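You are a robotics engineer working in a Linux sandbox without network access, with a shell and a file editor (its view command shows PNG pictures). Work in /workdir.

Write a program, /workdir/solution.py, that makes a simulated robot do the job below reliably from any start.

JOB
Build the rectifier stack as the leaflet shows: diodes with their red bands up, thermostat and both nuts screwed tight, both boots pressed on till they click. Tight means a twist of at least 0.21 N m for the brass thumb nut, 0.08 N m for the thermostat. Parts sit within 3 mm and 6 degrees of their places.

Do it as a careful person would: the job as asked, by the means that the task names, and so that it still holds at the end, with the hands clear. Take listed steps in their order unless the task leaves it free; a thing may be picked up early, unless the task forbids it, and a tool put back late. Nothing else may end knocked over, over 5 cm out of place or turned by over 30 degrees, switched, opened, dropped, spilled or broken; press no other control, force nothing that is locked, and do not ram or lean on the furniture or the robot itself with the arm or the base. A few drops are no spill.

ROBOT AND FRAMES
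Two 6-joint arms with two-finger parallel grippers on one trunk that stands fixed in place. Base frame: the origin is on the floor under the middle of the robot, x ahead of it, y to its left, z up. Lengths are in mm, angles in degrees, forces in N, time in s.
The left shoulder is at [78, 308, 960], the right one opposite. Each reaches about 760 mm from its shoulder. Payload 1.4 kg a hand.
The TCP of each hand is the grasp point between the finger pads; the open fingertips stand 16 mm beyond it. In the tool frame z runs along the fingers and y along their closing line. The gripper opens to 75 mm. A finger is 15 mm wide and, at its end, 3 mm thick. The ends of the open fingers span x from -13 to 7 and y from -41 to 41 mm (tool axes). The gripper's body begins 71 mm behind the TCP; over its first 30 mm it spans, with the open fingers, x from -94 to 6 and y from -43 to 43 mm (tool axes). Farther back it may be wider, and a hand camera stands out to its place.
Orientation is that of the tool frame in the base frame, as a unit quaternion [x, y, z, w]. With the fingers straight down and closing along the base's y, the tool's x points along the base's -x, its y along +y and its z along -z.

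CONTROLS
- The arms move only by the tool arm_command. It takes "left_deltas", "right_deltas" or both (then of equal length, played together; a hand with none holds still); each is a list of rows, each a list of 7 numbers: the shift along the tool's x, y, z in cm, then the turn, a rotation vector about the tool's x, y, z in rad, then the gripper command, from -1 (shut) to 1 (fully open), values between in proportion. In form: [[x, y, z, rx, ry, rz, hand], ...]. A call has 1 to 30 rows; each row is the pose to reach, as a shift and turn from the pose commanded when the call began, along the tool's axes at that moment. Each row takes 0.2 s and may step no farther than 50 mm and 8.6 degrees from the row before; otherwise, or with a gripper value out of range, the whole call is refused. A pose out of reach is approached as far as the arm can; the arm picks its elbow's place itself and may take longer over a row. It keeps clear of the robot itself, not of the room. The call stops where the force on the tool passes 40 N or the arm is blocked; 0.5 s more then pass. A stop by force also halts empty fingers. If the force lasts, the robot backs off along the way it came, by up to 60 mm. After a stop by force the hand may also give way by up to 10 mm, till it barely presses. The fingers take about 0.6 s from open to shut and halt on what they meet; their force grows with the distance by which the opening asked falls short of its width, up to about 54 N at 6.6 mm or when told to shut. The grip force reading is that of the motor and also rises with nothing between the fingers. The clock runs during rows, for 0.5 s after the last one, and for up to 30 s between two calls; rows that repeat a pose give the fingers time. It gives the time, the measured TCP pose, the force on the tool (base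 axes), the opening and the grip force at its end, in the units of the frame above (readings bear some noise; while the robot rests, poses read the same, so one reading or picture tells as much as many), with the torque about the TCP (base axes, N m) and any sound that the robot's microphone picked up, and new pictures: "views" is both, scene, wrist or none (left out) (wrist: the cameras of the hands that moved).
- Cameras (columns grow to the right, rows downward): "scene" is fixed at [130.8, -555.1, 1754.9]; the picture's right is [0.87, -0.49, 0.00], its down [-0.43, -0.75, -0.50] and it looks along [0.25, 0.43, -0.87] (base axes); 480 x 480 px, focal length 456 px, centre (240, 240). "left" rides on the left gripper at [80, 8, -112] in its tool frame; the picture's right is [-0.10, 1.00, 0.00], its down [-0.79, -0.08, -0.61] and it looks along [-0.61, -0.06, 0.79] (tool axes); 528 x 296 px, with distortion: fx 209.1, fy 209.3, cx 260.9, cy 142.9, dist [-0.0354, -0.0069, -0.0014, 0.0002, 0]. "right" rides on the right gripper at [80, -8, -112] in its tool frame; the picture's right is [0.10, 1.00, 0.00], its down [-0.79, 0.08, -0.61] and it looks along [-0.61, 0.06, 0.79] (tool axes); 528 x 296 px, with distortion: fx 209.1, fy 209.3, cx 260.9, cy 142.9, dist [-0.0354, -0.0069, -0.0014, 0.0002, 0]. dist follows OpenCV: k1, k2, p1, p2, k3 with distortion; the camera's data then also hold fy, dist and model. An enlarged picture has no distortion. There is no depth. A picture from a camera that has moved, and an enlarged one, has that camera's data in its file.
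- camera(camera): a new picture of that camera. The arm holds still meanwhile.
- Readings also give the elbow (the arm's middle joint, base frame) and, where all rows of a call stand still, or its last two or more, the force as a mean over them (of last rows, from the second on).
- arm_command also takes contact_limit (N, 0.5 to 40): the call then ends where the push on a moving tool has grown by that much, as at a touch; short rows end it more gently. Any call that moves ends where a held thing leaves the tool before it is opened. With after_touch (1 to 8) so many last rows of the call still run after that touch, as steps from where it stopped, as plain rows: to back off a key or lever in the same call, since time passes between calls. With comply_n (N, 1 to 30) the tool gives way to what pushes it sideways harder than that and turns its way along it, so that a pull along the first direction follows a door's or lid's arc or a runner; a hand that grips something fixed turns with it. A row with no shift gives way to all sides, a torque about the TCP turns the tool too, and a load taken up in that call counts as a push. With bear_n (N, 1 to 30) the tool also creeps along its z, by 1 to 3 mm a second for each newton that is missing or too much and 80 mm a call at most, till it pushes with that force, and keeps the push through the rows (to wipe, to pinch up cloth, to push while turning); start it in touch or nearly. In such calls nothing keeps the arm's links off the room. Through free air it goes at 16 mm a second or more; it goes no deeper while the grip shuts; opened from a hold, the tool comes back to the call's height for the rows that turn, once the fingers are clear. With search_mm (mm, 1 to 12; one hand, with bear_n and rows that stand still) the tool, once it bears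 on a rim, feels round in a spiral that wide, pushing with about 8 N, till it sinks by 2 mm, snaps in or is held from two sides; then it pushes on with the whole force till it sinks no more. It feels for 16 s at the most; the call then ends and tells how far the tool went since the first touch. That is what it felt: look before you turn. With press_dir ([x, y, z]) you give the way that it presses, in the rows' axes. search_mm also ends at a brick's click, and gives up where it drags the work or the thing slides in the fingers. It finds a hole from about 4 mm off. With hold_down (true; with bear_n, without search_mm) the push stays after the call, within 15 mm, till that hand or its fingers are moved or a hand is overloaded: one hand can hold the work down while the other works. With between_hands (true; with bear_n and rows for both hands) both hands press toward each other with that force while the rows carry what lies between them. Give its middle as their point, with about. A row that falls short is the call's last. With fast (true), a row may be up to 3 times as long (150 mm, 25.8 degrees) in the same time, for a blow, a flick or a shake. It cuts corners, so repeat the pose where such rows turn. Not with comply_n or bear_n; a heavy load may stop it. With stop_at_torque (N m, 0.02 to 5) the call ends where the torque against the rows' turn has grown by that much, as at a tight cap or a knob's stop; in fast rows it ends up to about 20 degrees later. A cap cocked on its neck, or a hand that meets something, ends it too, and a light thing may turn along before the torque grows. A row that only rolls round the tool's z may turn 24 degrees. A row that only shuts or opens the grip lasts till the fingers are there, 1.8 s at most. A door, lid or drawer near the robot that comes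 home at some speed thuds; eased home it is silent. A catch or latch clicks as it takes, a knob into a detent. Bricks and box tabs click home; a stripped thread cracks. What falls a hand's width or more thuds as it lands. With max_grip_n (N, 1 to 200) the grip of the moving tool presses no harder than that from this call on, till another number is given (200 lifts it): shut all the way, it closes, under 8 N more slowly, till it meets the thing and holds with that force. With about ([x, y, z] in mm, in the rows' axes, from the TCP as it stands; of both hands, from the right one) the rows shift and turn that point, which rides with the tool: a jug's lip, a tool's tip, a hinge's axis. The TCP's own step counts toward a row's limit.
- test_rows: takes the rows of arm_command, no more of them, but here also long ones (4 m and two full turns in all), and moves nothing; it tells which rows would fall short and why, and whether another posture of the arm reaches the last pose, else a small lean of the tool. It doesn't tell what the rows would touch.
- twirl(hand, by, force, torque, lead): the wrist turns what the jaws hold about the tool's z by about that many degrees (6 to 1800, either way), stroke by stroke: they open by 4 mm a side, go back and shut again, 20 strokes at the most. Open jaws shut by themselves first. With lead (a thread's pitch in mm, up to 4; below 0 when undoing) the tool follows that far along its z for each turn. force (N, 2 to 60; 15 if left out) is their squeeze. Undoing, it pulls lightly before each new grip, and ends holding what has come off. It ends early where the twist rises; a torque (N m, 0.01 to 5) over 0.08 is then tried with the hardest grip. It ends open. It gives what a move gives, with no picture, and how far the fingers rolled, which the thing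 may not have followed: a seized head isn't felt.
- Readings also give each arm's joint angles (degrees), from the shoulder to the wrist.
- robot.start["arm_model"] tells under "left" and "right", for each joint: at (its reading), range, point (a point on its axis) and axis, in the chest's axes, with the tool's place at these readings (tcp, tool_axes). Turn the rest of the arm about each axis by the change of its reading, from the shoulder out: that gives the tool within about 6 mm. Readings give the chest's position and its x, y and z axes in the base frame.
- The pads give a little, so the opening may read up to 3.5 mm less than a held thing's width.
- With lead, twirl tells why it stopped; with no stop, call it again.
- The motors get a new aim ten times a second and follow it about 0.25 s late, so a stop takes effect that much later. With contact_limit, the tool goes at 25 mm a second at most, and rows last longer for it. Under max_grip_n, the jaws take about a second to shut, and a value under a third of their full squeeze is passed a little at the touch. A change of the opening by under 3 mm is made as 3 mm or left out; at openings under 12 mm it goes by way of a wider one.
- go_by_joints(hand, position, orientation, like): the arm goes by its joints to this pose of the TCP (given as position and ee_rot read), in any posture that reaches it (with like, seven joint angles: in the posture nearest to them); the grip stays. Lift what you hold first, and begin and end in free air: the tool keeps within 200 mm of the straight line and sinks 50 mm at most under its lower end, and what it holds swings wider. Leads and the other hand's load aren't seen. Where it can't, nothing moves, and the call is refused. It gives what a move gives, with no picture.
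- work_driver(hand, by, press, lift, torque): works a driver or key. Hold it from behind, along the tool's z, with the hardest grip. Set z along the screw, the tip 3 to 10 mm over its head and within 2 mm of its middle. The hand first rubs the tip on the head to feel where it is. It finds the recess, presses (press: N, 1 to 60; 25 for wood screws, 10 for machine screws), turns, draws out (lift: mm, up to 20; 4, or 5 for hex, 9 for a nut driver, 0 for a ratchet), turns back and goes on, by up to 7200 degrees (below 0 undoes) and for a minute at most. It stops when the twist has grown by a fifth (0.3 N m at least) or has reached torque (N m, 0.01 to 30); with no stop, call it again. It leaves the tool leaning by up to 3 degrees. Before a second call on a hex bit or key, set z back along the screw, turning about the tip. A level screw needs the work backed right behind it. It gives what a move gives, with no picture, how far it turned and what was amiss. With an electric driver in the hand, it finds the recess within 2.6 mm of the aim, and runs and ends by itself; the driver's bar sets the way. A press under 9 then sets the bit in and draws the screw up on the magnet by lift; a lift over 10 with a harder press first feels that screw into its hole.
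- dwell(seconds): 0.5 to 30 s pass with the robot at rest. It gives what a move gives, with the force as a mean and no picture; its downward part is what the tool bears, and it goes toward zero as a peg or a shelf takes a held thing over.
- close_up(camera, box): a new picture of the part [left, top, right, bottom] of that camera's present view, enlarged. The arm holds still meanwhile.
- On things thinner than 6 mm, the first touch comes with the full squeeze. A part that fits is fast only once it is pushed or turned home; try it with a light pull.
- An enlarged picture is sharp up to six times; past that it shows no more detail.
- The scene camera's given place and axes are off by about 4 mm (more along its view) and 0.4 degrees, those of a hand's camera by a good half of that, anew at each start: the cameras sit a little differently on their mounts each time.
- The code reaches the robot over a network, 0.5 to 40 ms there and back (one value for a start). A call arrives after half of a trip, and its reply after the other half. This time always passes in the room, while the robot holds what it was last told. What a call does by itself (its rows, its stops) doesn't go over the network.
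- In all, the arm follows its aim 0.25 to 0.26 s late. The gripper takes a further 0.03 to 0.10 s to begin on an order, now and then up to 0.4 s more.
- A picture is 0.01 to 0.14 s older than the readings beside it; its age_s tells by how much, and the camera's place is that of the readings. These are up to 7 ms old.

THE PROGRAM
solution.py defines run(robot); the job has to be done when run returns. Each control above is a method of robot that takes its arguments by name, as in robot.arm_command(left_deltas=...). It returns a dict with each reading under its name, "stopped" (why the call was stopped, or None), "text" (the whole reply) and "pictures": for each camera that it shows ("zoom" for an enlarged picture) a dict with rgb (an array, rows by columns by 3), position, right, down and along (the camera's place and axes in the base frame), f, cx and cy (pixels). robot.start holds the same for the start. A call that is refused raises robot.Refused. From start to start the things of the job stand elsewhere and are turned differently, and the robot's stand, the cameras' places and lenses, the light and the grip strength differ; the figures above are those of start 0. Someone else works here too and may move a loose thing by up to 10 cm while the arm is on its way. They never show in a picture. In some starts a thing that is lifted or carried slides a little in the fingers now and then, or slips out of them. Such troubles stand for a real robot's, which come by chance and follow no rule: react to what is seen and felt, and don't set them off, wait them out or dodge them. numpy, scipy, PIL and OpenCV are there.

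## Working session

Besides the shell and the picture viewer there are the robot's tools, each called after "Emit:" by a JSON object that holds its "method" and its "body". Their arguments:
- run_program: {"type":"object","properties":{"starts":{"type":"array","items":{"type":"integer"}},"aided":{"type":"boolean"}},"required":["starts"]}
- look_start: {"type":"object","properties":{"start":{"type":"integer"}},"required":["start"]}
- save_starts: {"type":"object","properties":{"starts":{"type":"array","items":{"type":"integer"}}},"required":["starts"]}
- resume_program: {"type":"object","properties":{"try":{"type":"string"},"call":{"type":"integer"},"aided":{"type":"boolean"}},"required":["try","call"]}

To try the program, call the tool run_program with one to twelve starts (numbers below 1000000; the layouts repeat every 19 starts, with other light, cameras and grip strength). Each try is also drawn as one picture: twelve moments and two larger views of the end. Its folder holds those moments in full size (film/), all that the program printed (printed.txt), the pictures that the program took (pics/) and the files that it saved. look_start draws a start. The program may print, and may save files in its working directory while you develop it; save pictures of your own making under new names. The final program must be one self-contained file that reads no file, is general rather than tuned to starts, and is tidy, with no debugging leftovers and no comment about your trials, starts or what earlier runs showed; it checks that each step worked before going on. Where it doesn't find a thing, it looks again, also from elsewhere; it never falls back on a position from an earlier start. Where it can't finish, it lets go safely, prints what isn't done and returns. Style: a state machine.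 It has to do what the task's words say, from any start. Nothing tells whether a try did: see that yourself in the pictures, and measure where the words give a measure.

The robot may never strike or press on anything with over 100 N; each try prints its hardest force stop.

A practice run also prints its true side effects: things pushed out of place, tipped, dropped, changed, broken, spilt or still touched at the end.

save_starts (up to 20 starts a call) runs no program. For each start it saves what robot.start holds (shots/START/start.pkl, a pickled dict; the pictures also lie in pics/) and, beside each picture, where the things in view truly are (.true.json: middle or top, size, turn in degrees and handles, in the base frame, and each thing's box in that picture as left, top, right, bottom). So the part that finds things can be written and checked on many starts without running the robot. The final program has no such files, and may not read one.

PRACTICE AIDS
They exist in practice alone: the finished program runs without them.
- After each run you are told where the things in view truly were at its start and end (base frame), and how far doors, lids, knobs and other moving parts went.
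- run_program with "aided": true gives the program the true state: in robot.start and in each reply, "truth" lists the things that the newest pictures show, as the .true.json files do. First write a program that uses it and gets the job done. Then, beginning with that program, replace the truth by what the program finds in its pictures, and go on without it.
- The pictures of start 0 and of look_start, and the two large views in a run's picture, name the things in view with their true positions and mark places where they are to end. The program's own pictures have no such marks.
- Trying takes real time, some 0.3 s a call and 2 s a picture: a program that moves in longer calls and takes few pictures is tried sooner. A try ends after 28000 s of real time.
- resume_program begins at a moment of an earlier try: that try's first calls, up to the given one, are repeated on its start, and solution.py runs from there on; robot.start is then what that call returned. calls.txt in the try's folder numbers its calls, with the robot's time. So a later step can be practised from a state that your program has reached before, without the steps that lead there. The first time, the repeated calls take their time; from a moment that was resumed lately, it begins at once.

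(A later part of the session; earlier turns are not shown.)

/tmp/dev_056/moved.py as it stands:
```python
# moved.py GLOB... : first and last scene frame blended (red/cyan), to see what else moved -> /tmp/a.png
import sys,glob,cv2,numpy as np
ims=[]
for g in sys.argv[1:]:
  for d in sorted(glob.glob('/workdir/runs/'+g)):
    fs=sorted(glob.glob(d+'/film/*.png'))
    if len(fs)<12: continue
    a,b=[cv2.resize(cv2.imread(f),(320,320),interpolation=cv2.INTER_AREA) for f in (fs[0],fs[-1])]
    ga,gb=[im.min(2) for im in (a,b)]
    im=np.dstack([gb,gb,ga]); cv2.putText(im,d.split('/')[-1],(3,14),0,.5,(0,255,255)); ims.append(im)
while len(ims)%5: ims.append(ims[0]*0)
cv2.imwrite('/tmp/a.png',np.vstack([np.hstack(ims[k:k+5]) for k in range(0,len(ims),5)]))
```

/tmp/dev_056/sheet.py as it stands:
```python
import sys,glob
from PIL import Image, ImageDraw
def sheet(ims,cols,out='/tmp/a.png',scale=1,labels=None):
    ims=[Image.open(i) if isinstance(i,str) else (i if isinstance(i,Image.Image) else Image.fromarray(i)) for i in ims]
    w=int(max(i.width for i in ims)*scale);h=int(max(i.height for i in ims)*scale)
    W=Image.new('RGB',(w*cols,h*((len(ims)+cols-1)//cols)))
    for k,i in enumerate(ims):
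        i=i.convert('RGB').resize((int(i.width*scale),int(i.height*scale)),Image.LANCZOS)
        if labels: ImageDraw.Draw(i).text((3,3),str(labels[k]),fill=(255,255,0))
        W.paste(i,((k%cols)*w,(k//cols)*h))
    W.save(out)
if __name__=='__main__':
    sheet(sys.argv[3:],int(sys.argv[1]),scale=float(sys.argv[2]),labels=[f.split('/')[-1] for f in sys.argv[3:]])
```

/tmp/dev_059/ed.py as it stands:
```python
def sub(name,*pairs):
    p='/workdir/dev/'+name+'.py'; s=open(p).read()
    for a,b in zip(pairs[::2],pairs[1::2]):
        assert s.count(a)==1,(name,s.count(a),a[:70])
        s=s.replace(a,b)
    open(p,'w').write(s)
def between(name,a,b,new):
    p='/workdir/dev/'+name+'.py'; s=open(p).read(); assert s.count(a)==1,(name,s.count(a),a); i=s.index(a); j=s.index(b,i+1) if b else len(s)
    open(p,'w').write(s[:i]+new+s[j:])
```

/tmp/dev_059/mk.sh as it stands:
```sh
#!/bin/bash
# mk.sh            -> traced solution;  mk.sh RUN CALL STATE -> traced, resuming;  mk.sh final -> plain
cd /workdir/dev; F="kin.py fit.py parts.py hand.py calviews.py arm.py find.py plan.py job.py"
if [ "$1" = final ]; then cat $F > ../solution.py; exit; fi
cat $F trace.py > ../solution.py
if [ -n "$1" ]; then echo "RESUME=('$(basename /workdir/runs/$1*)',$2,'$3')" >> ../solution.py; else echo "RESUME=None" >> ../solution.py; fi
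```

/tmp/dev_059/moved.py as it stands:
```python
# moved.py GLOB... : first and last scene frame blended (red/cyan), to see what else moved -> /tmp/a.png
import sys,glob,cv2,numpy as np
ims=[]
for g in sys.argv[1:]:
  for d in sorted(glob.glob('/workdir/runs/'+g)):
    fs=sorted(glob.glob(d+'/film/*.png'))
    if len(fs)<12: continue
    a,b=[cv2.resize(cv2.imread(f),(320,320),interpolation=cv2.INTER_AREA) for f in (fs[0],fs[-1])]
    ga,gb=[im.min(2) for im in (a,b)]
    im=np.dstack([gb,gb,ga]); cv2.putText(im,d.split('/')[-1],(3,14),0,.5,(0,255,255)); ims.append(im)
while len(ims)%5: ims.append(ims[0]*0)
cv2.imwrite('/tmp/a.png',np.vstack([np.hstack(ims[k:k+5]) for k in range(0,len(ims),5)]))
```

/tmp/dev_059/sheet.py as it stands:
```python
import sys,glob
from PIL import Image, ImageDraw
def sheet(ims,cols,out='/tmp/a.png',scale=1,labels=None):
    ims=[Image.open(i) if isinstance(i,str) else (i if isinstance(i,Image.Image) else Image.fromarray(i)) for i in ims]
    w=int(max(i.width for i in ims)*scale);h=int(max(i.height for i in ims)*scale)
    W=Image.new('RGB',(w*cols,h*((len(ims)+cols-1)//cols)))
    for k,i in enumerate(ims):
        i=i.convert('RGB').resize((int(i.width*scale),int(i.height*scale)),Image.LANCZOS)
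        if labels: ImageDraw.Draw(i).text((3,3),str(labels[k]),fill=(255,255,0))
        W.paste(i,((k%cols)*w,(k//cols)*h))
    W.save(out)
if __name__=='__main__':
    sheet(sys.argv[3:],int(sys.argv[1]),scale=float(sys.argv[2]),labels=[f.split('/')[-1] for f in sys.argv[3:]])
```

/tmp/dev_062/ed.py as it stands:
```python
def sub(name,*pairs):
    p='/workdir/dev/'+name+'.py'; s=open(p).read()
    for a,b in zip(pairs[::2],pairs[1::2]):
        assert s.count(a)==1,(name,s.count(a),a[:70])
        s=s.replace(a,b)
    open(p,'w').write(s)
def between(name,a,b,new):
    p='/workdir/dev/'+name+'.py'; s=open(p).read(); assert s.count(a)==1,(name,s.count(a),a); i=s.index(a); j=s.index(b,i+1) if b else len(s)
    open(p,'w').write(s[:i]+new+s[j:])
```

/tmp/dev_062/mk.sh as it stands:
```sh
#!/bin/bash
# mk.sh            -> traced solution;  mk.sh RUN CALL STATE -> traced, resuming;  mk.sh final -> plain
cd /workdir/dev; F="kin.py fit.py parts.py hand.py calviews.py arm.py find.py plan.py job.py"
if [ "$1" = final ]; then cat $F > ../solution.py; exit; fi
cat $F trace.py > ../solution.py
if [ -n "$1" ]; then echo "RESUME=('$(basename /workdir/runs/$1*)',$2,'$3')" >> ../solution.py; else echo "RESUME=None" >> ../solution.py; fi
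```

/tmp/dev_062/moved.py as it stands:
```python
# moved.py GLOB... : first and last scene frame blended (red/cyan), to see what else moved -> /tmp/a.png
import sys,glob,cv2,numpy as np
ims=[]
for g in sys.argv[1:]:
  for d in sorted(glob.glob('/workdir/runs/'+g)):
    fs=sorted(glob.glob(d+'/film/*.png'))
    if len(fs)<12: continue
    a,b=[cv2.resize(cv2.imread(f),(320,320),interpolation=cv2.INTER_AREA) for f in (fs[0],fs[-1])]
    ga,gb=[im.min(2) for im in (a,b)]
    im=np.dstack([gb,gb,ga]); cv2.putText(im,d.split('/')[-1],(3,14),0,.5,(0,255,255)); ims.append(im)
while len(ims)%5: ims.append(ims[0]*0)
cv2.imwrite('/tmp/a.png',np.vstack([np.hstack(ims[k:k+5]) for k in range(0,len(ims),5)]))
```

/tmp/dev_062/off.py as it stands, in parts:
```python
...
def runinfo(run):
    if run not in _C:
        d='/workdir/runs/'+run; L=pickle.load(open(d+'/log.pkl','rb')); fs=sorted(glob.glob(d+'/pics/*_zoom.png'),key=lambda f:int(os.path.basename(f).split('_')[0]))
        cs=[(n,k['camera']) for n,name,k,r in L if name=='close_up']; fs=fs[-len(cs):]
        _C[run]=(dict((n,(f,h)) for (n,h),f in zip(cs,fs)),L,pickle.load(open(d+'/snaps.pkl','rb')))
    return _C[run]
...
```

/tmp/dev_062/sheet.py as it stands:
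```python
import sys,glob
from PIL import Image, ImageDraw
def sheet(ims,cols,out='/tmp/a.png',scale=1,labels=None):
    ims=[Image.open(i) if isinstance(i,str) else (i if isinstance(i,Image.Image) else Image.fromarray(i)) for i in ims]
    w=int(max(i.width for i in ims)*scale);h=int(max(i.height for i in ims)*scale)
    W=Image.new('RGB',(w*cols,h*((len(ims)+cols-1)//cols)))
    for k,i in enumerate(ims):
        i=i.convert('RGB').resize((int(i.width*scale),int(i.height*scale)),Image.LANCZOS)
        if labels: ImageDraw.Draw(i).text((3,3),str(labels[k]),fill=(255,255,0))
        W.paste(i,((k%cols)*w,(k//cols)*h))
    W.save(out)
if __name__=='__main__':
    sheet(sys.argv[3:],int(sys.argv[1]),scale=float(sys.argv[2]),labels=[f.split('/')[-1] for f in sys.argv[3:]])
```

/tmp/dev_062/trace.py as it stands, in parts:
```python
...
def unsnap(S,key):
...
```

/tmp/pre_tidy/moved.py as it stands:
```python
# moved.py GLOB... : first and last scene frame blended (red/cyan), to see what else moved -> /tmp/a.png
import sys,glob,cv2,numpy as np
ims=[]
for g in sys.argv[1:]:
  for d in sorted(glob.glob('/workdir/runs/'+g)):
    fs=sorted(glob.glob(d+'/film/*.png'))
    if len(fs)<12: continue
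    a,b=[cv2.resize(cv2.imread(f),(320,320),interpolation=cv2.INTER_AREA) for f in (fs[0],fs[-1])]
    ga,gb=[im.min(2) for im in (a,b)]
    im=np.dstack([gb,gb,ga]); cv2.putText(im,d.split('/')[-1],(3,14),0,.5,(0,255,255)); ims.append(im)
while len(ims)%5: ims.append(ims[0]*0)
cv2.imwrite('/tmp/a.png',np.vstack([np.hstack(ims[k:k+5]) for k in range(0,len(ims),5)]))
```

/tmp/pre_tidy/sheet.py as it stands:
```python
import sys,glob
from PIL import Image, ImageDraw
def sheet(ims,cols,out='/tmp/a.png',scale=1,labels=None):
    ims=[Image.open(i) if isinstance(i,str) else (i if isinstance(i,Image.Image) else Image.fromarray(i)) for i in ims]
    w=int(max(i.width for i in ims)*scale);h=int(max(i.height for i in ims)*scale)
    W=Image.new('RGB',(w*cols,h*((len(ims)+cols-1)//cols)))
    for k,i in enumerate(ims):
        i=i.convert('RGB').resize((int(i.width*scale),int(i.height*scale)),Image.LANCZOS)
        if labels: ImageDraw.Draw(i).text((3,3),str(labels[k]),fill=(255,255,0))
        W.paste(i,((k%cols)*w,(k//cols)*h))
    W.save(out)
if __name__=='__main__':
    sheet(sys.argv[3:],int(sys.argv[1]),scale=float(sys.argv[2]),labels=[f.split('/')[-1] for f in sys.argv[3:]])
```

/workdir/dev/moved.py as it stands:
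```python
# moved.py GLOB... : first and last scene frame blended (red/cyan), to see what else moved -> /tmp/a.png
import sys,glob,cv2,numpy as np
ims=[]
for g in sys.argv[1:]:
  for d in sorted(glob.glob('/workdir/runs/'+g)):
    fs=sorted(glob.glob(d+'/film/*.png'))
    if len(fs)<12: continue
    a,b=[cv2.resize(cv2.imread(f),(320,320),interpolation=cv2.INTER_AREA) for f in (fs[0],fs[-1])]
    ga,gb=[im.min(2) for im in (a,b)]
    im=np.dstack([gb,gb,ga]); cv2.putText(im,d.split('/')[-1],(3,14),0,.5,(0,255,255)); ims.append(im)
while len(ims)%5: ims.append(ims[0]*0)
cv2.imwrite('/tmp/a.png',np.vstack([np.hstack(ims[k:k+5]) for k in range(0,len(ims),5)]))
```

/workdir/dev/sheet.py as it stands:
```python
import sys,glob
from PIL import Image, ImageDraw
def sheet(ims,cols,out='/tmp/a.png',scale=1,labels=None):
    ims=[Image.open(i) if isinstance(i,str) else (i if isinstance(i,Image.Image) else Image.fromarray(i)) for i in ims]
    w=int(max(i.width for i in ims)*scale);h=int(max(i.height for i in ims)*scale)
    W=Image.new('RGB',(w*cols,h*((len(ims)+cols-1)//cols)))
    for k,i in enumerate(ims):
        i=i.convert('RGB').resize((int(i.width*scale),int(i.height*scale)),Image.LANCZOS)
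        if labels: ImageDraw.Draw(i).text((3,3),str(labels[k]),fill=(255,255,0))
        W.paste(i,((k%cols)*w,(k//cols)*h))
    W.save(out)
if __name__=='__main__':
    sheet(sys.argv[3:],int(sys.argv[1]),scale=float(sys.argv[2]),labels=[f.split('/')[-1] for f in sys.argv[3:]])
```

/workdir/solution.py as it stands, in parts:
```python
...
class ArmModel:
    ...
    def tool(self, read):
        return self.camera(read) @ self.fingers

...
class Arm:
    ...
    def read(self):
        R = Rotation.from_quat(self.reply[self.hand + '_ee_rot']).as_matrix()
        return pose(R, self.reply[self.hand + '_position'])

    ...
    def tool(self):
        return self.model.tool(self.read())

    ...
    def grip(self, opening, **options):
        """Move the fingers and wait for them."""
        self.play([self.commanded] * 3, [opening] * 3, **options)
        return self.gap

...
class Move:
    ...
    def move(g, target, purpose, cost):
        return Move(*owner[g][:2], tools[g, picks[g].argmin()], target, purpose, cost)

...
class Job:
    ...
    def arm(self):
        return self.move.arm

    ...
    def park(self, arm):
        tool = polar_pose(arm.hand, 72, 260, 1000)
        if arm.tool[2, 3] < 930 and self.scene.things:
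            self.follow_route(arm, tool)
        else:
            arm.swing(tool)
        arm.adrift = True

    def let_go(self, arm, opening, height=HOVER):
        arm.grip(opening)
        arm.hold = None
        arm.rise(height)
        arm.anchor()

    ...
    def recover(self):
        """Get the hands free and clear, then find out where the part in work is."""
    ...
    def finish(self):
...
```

```bash
cd /workdir/runs/065_start369; python3 /workdir/dev/sheet.py 4 0.75 pics/{683,688,697,703,705,710,712,717,722,729,735,791,795,850,918,1167}_zoom.png; sed -n '660,692p;1140,1150p' calls.txt | tr '\n' ';'
```

```text
660 1308.8 s arm_command;661 1310.8 s arm_command;662 1310.8 s close_up;663 1316.7 s arm_command;664 1317.9 s dwell;665 1317.9 s close_up;666 1317.9 s close_up;667 1319.4 s arm_command;668 1321.5 s arm_command;669 1322.3 s arm_command;670 1323.4 s arm_command;671 1325.1 s arm_command;672 1325.1 s close_up;673 1325.1 s close_up;674 1332.7 s arm_command;675 1333.4 s go_by_joints;676 1339.3 s arm_command;677 1340.5 s dwell;678 1340.5 s close_up;679 1340.5 s close_up;680 1342.9 s arm_command;681 1345.8 s arm_command;682 1350.2 s arm_command;683 1353.9 s arm_command;684 1358.2 s arm_command;685 1361.9 s arm_command;686 1366.3 s arm_command;687 1369.8 s arm_command;688 1374.3 s arm_command;689 1378.0 s arm_command;690 1382.4 s arm_command;691 1385.9 s arm_command;692 1390.2 s arm_command;1140 3022.4 s arm_command;1141 3026.6 s arm_command;1142 3031.0 s arm_command;1143 3035.2 s arm_command;1144 3039.5 s arm_command;1145 3043.7 s arm_command;1146 3048.0 s arm_command;1147 3048.7 s go_by_joints;1148 3049.4 s arm_command;1149 3056.1 s arm_command;1150 3057.0 s arm_command;
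```

View /tmp/a.png

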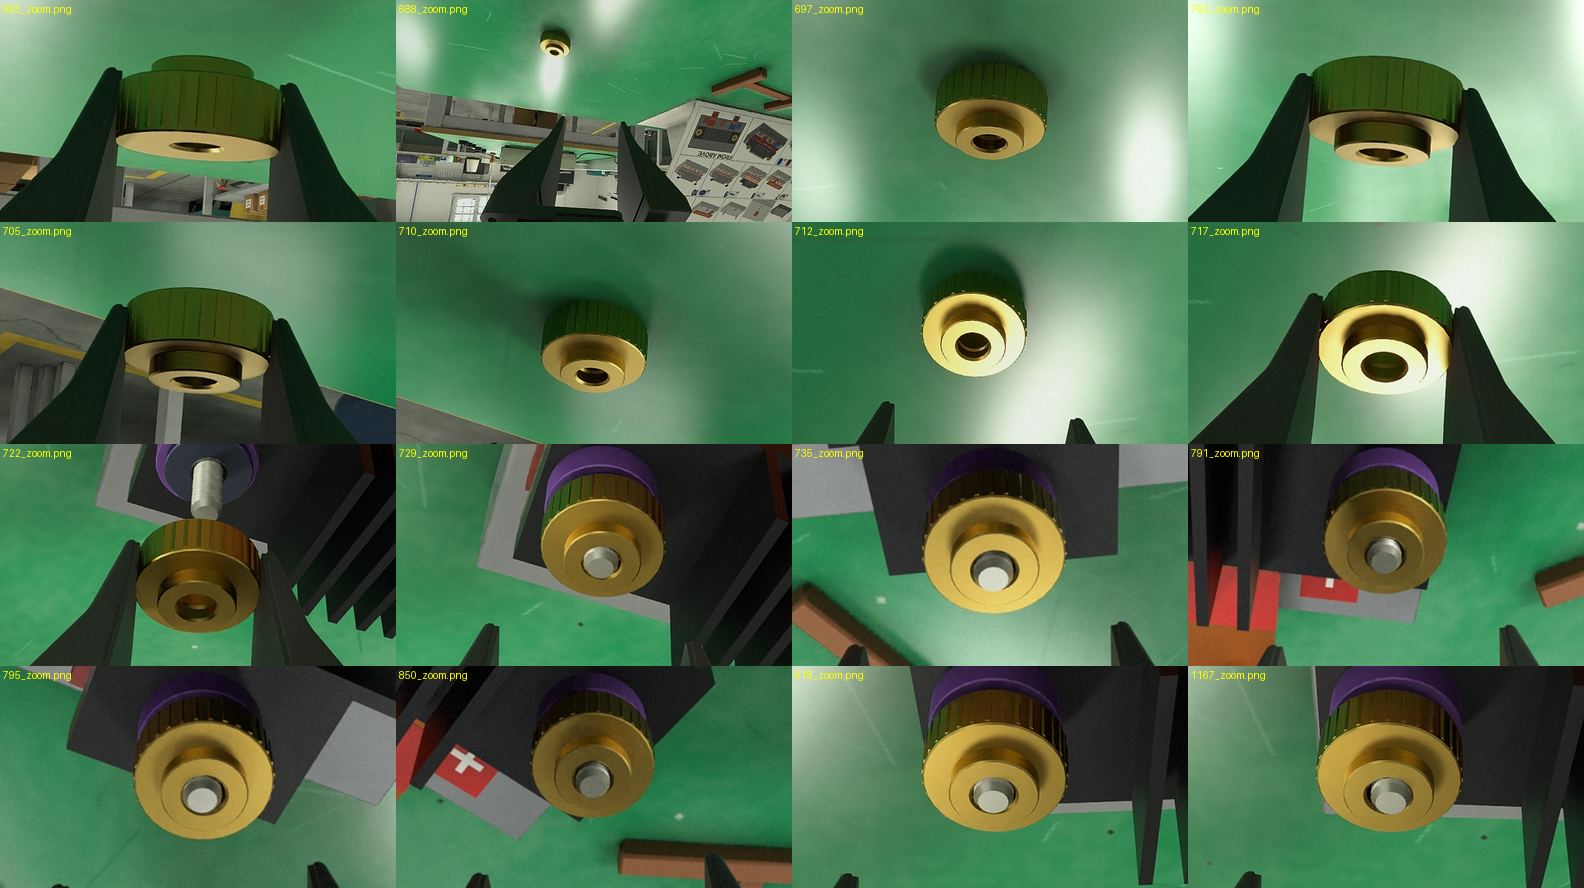

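```bash
cd /workdir/dev; python3 - <<'E'
from ed import sub
sub('job','''                self.let_go(arm, self.move.grip.opening)
            self.park(arm)
''','''                self.let_go(arm, self.move.grip.opening)
            elif self.steps and arm.tool[2, 3] < 900:
                self.let_go(arm, arm.gap + 10, 45)
            self.park(arm)
''')
E
./mk.sh final; diff final_065.py.txt ../solution.py; cp ../solution.py final_066.py.txt
cat > /tmp/fin.py <<'E'
exec(open('/workdir/dev/off.py').read())
run='064_start352'; P,L,S=runinfo(run)
key=[k for k in S if k[0]!='mat' and k[1]=='SCREW'][-1]
for name,steps in (('giving up',True),('done',False)):
    job=unsnap(S,key); mid=[r for n,nm,k,r in L if n>key[0] and 'stop_at_torque' in k][0]
    hand=[k for n,nm,k,r in L if n>key[0] and 'stop_at_torque' in k][0]; hand='left' if 'left_deltas' in hand else 'right'
    log=[]
    for a in job.arms:
        if a.hand==hand: a.reply=dict(mid); a.commanded=a.read(); a.opening=0; job.move.arm=a
        def play(cmds,openings=None,a=a,**o):
            op=a.opening if openings is None else openings[-1]; a.opening=op; a.commanded=cmds[-1]
            a.reply=dict(a.reply,**{a.hand+'_position':cmds[-1][:3,3],a.hand+'_ee_rot':Rotation.from_matrix(cmds[-1][:3,:3]).as_quat()})
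            if a.hand==hand: log.append('z%d open%d'%(a.tool[2,3],op))
        a.play=play; a.anchor=a.settle=lambda:None
    print(name,'start z %d gap %.0f'%(job.arm.tool[2,3],job.arm.gap))
    job.trouble='the nut does not get tight'; job.tries['recover']=8
    if not steps: job.steps=[]
    print(job.recover(), job.finish(), log)
E
timeout 100 python3 /tmp/fin.py
```

```text
3052a3053,3054
>             elif self.steps and arm.tool[2, 3] < 900:
>                 self.let_go(arm, arm.gap + 10, 45)
giving up start z 844 gap 28
Stopped: the nut does not get tight.
Not done: nut, blue boot, red boot, bar rest
State.FINISH State.DONE ['z844 open37', 'z889 open37', 'z999 open37']
done start z 844 gap 28
The rectifier stack is built.
State.FINISH State.DONE ['z999 open0']
```

Emit:
{"method": "run_program", "body": {"starts": [372,373]}}

```text
start 372: the program ran to its end; ended at 1990 s after 950 calls; force stops 0; side effects: none; picture: runs/066_start372/film.png
truly, at the start (base frame, mm): lower heat sink middle [513.0, 81.0, 785.0], turned 87.0 degrees; lower bus bar middle [555.0, 384.0, 752.0], turned -90.0 degrees; upper bus bar middle [566.0, -373.0, 746.0], turned -6.0 degrees; diode locator middle [654.0, 60.0, 745.0], turned -84.0 degrees; disc diode middle [664.0, 253.0, 740.0], turned 150.0 degrees; disc diode middle [378.0, 343.0, 740.0], turned 82.0 degrees; disc diode middle [416.0, 259.0, 740.0], turned -7.0 degrees; upper heat sink middle [724.0, 506.0, 748.0], turned 107.0 degrees; stud sleeve middle [521.0, -78.0, 748.0], turned 149.0 degrees; insulating collar middle [354.0, -31.0, 734.0], turned -173.0 degrees; thrust washer middle [466.0, -411.0, 743.0], turned -62.0 degrees; stud sleeve middle [328.0, 29.0, 748.0], turned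 -17.0 degrees; thrust washer middle [512.0, -386.0, 743.0], turned -62.0 degrees; blue terminal boot middle [480.0, 573.0, 739.0], turned 138.0 degrees; red terminal boot middle [466.0, 509.0, 739.0], turned 19.0 degrees; brass thumb nut middle [288.0, -56.0, 737.0], turned -108.0 degrees
truly, at the end (base frame, mm): lower heat sink middle [362.0, 37.0, 785.0], turned 148.0 degrees; lower bus bar middle [379.0, 65.0, 785.0], turned 148.0 degrees; upper bus bar middle [379.0, 66.0, 809.0], turned 148.0 degrees; diode locator middle [362.0, 37.0, 782.0], turned 148.0 degrees; disc diode middle [317.0, 65.0, 789.0], turned 101.0 degrees; disc diode middle [407.0, 9.0, 789.0], turned 49.0 degrees; disc diode middle [363.0, 36.0, 789.0], turned -67.0 degrees; upper heat sink middle [361.0, 37.0, 821.0], turned -33.0 degrees; stud sleeve middle [444.0, -15.0, 793.0], turned 136.0 degrees; insulating collar middle [444.0, -15.0, 817.0], turned -120.0 degrees; thrust washer middle [279.0, 89.0, 822.0], turned 97.0 degrees; stud sleeve middle [280.0, 89.0, 793.0], turned 1.0 degrees; insulating collar middle [280.0, 89.0, 816.0], turned -97.0 degrees; thrust washer middle [443.0, -15.0, 822.0], turned -8.0 degrees; blue terminal boot middle [450.0, 72.0, 791.0], turned 62.0 degrees; red terminal boot middle [355.0, 133.0, 814.0], turned 74.0 degrees
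The rectifier stack is built.

start 373: the program ran to its end; ended at 1720 s after 833 calls; force stops 0; side effects: none; picture: runs/066_start373/film.png
truly, at the start (base frame, mm): lower heat sink middle [402.0, -93.0, 785.0], turned -1.0 degrees; lower bus bar middle [482.0, 153.0, 752.0], turned -114.0 degrees; upper bus bar middle [556.0, -569.0, 746.0], turned -93.0 degrees; diode locator middle [604.0, -175.0, 745.0], turned -107.0 degrees; disc diode middle [462.0, 408.0, 740.0], turned -144.0 degrees; disc diode middle [632.0, 381.0, 740.0], turned 159.0 degrees; disc diode middle [298.0, 260.0, 740.0], turned -82.0 degrees; upper heat sink middle [632.0, 177.0, 748.0], turned -94.0 degrees; stud sleeve middle [603.0, -423.0, 748.0], turned -164.0 degrees; insulating collar middle [286.0, -498.0, 734.0], turned 128.0 degrees; thrust washer middle [430.0, -595.0, 743.0], turned -92.0 degrees; stud sleeve middle [331.0, -330.0, 748.0], turned -6.0 degrees; thrust washer middle [482.0, -597.0, 743.0], turned -92.0 degrees; blue terminal boot middle [249.0, 85.0, 739.0], turned -128.0 degrees; red terminal boot middle [350.0, 144.0, 739.0], turned -2.0 degrees; brass thumb nut middle [412.0, -300.0, 737.0], turned 67.0 degrees
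truly, at the end (base frame, mm): lower heat sink middle [357.0, -58.0, 785.0], turned 8.0 degrees; lower bus bar middle [361.0, -90.0, 785.0], turned 8.0 degrees; upper bus bar middle [362.0, -91.0, 809.0], turned 8.0 degrees; diode locator middle [357.0, -57.0, 782.0], turned -172.0 degrees; disc diode middle [305.0, -64.0, 789.0], turned -16.0 degrees; disc diode middle [410.0, -50.0, 789.0], turned 135.0 degrees; disc diode middle [358.0, -57.0, 789.0], turned 151.0 degrees; upper heat sink middle [358.0, -57.0, 821.0], turned -172.0 degrees; stud sleeve middle [453.0, -43.0, 793.0], turned -116.0 degrees; blue terminal boot middle [312.0, -142.0, 791.0], turned 177.0 degrees; red terminal boot middle [423.0, -127.0, 814.0], turned -70.0 degrees; brass thumb nut middle [261.0, -72.0, 831.0], turned 101.0 degrees; brass thumb nut middle [453.0, -44.0, 830.0], turned 72.0 degrees; thermostat middle [365.0, -110.0, 789.0], turned -92.0 degrees; washer rest middle [456.0, -596.0, 736.0], turned -2.0 degrees
Recovering: a part slipped out of the left hand.
The rectifier stack is built.
```

```bash
cd /workdir; cmp solution.py runs/066_start372/solution.py && cmp solution.py dev/final_066.py.txt && echo "same as the file that was run"; timeout 100 python3 /tmp/chk.py 065_start364,398,-28,-123 065_start365,341,140,153 065_start366,342,-157,-172 065_start367,354,78,91 065_start368,404,26,-52 065_start369,373,82,-40 065_start370,405,31,-73 065_start371,354,141,-42 066_start372,362,37,148 066_start373,357,-58,8; cp /tmp/a.png /tmp/ends.png; cd dev; python3 moved.py '065_start36[4-9]' '065_start37*' '066*'; cp /tmp/a.png /tmp/moved.png
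```

```text
same as the file that was run
```

View /tmp/ends.png

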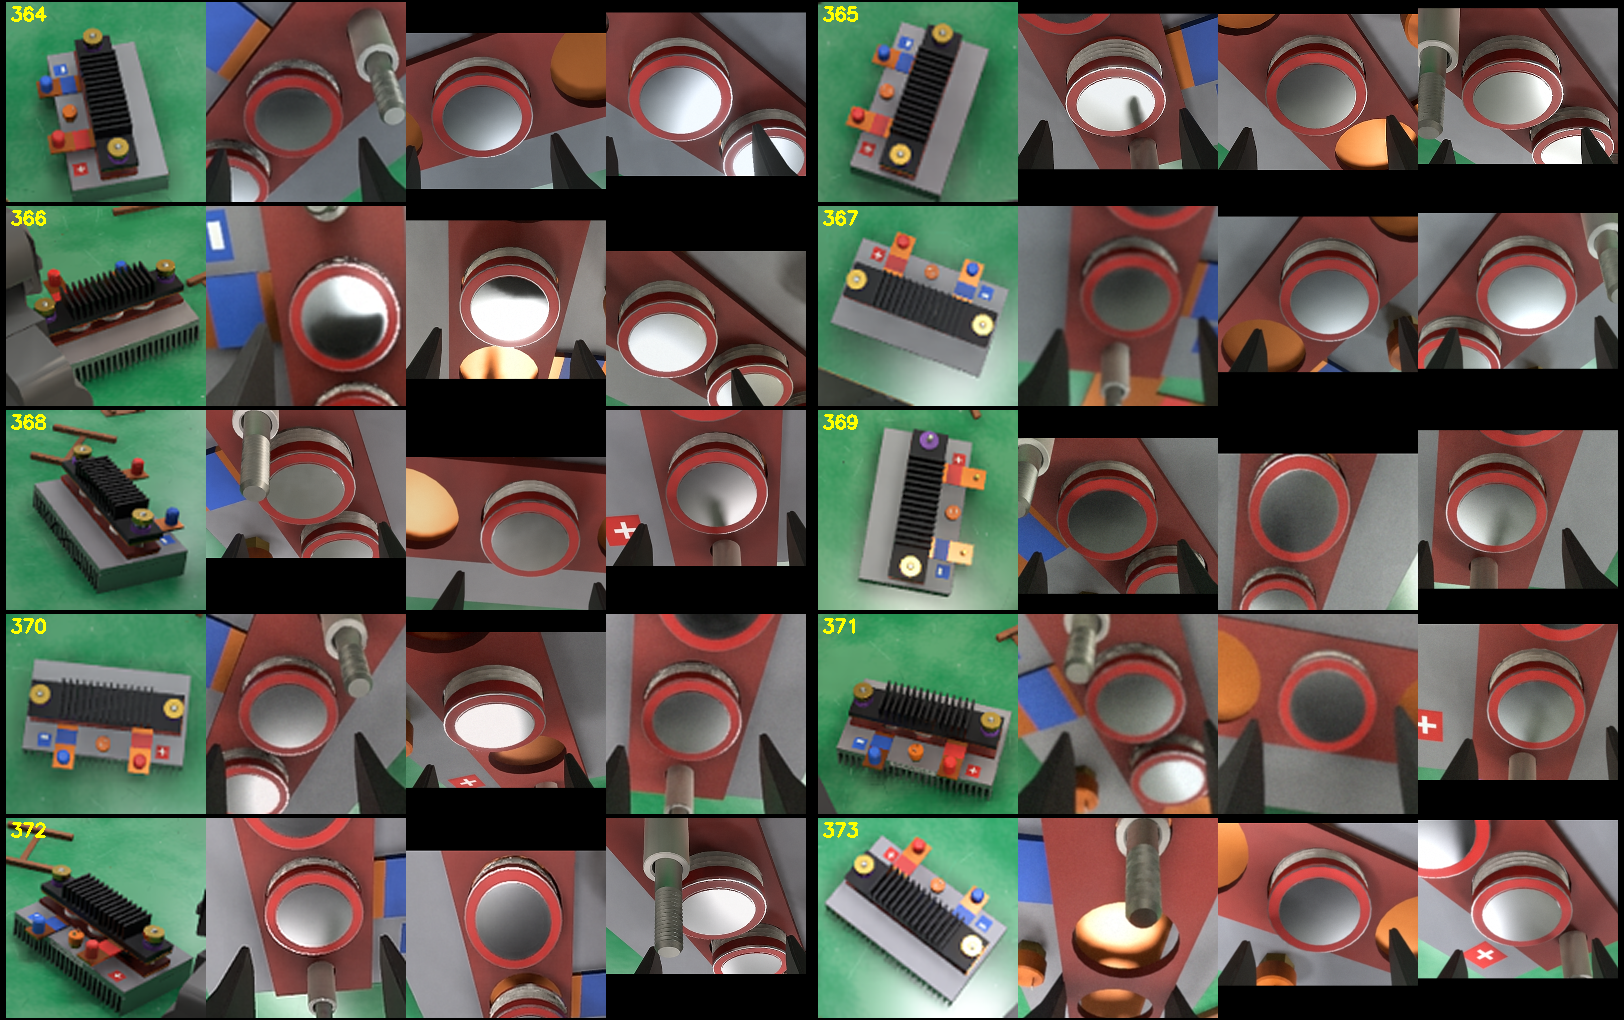

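View /tmp/moved.png

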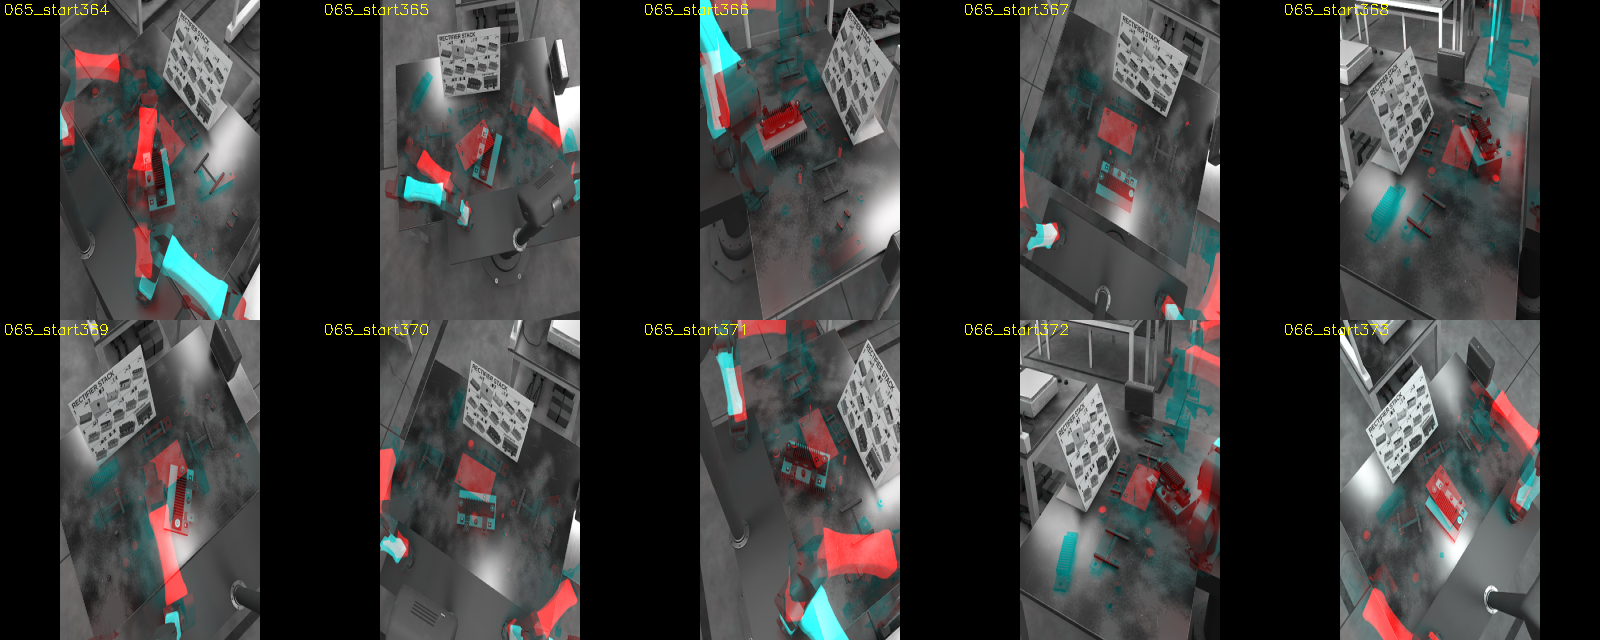

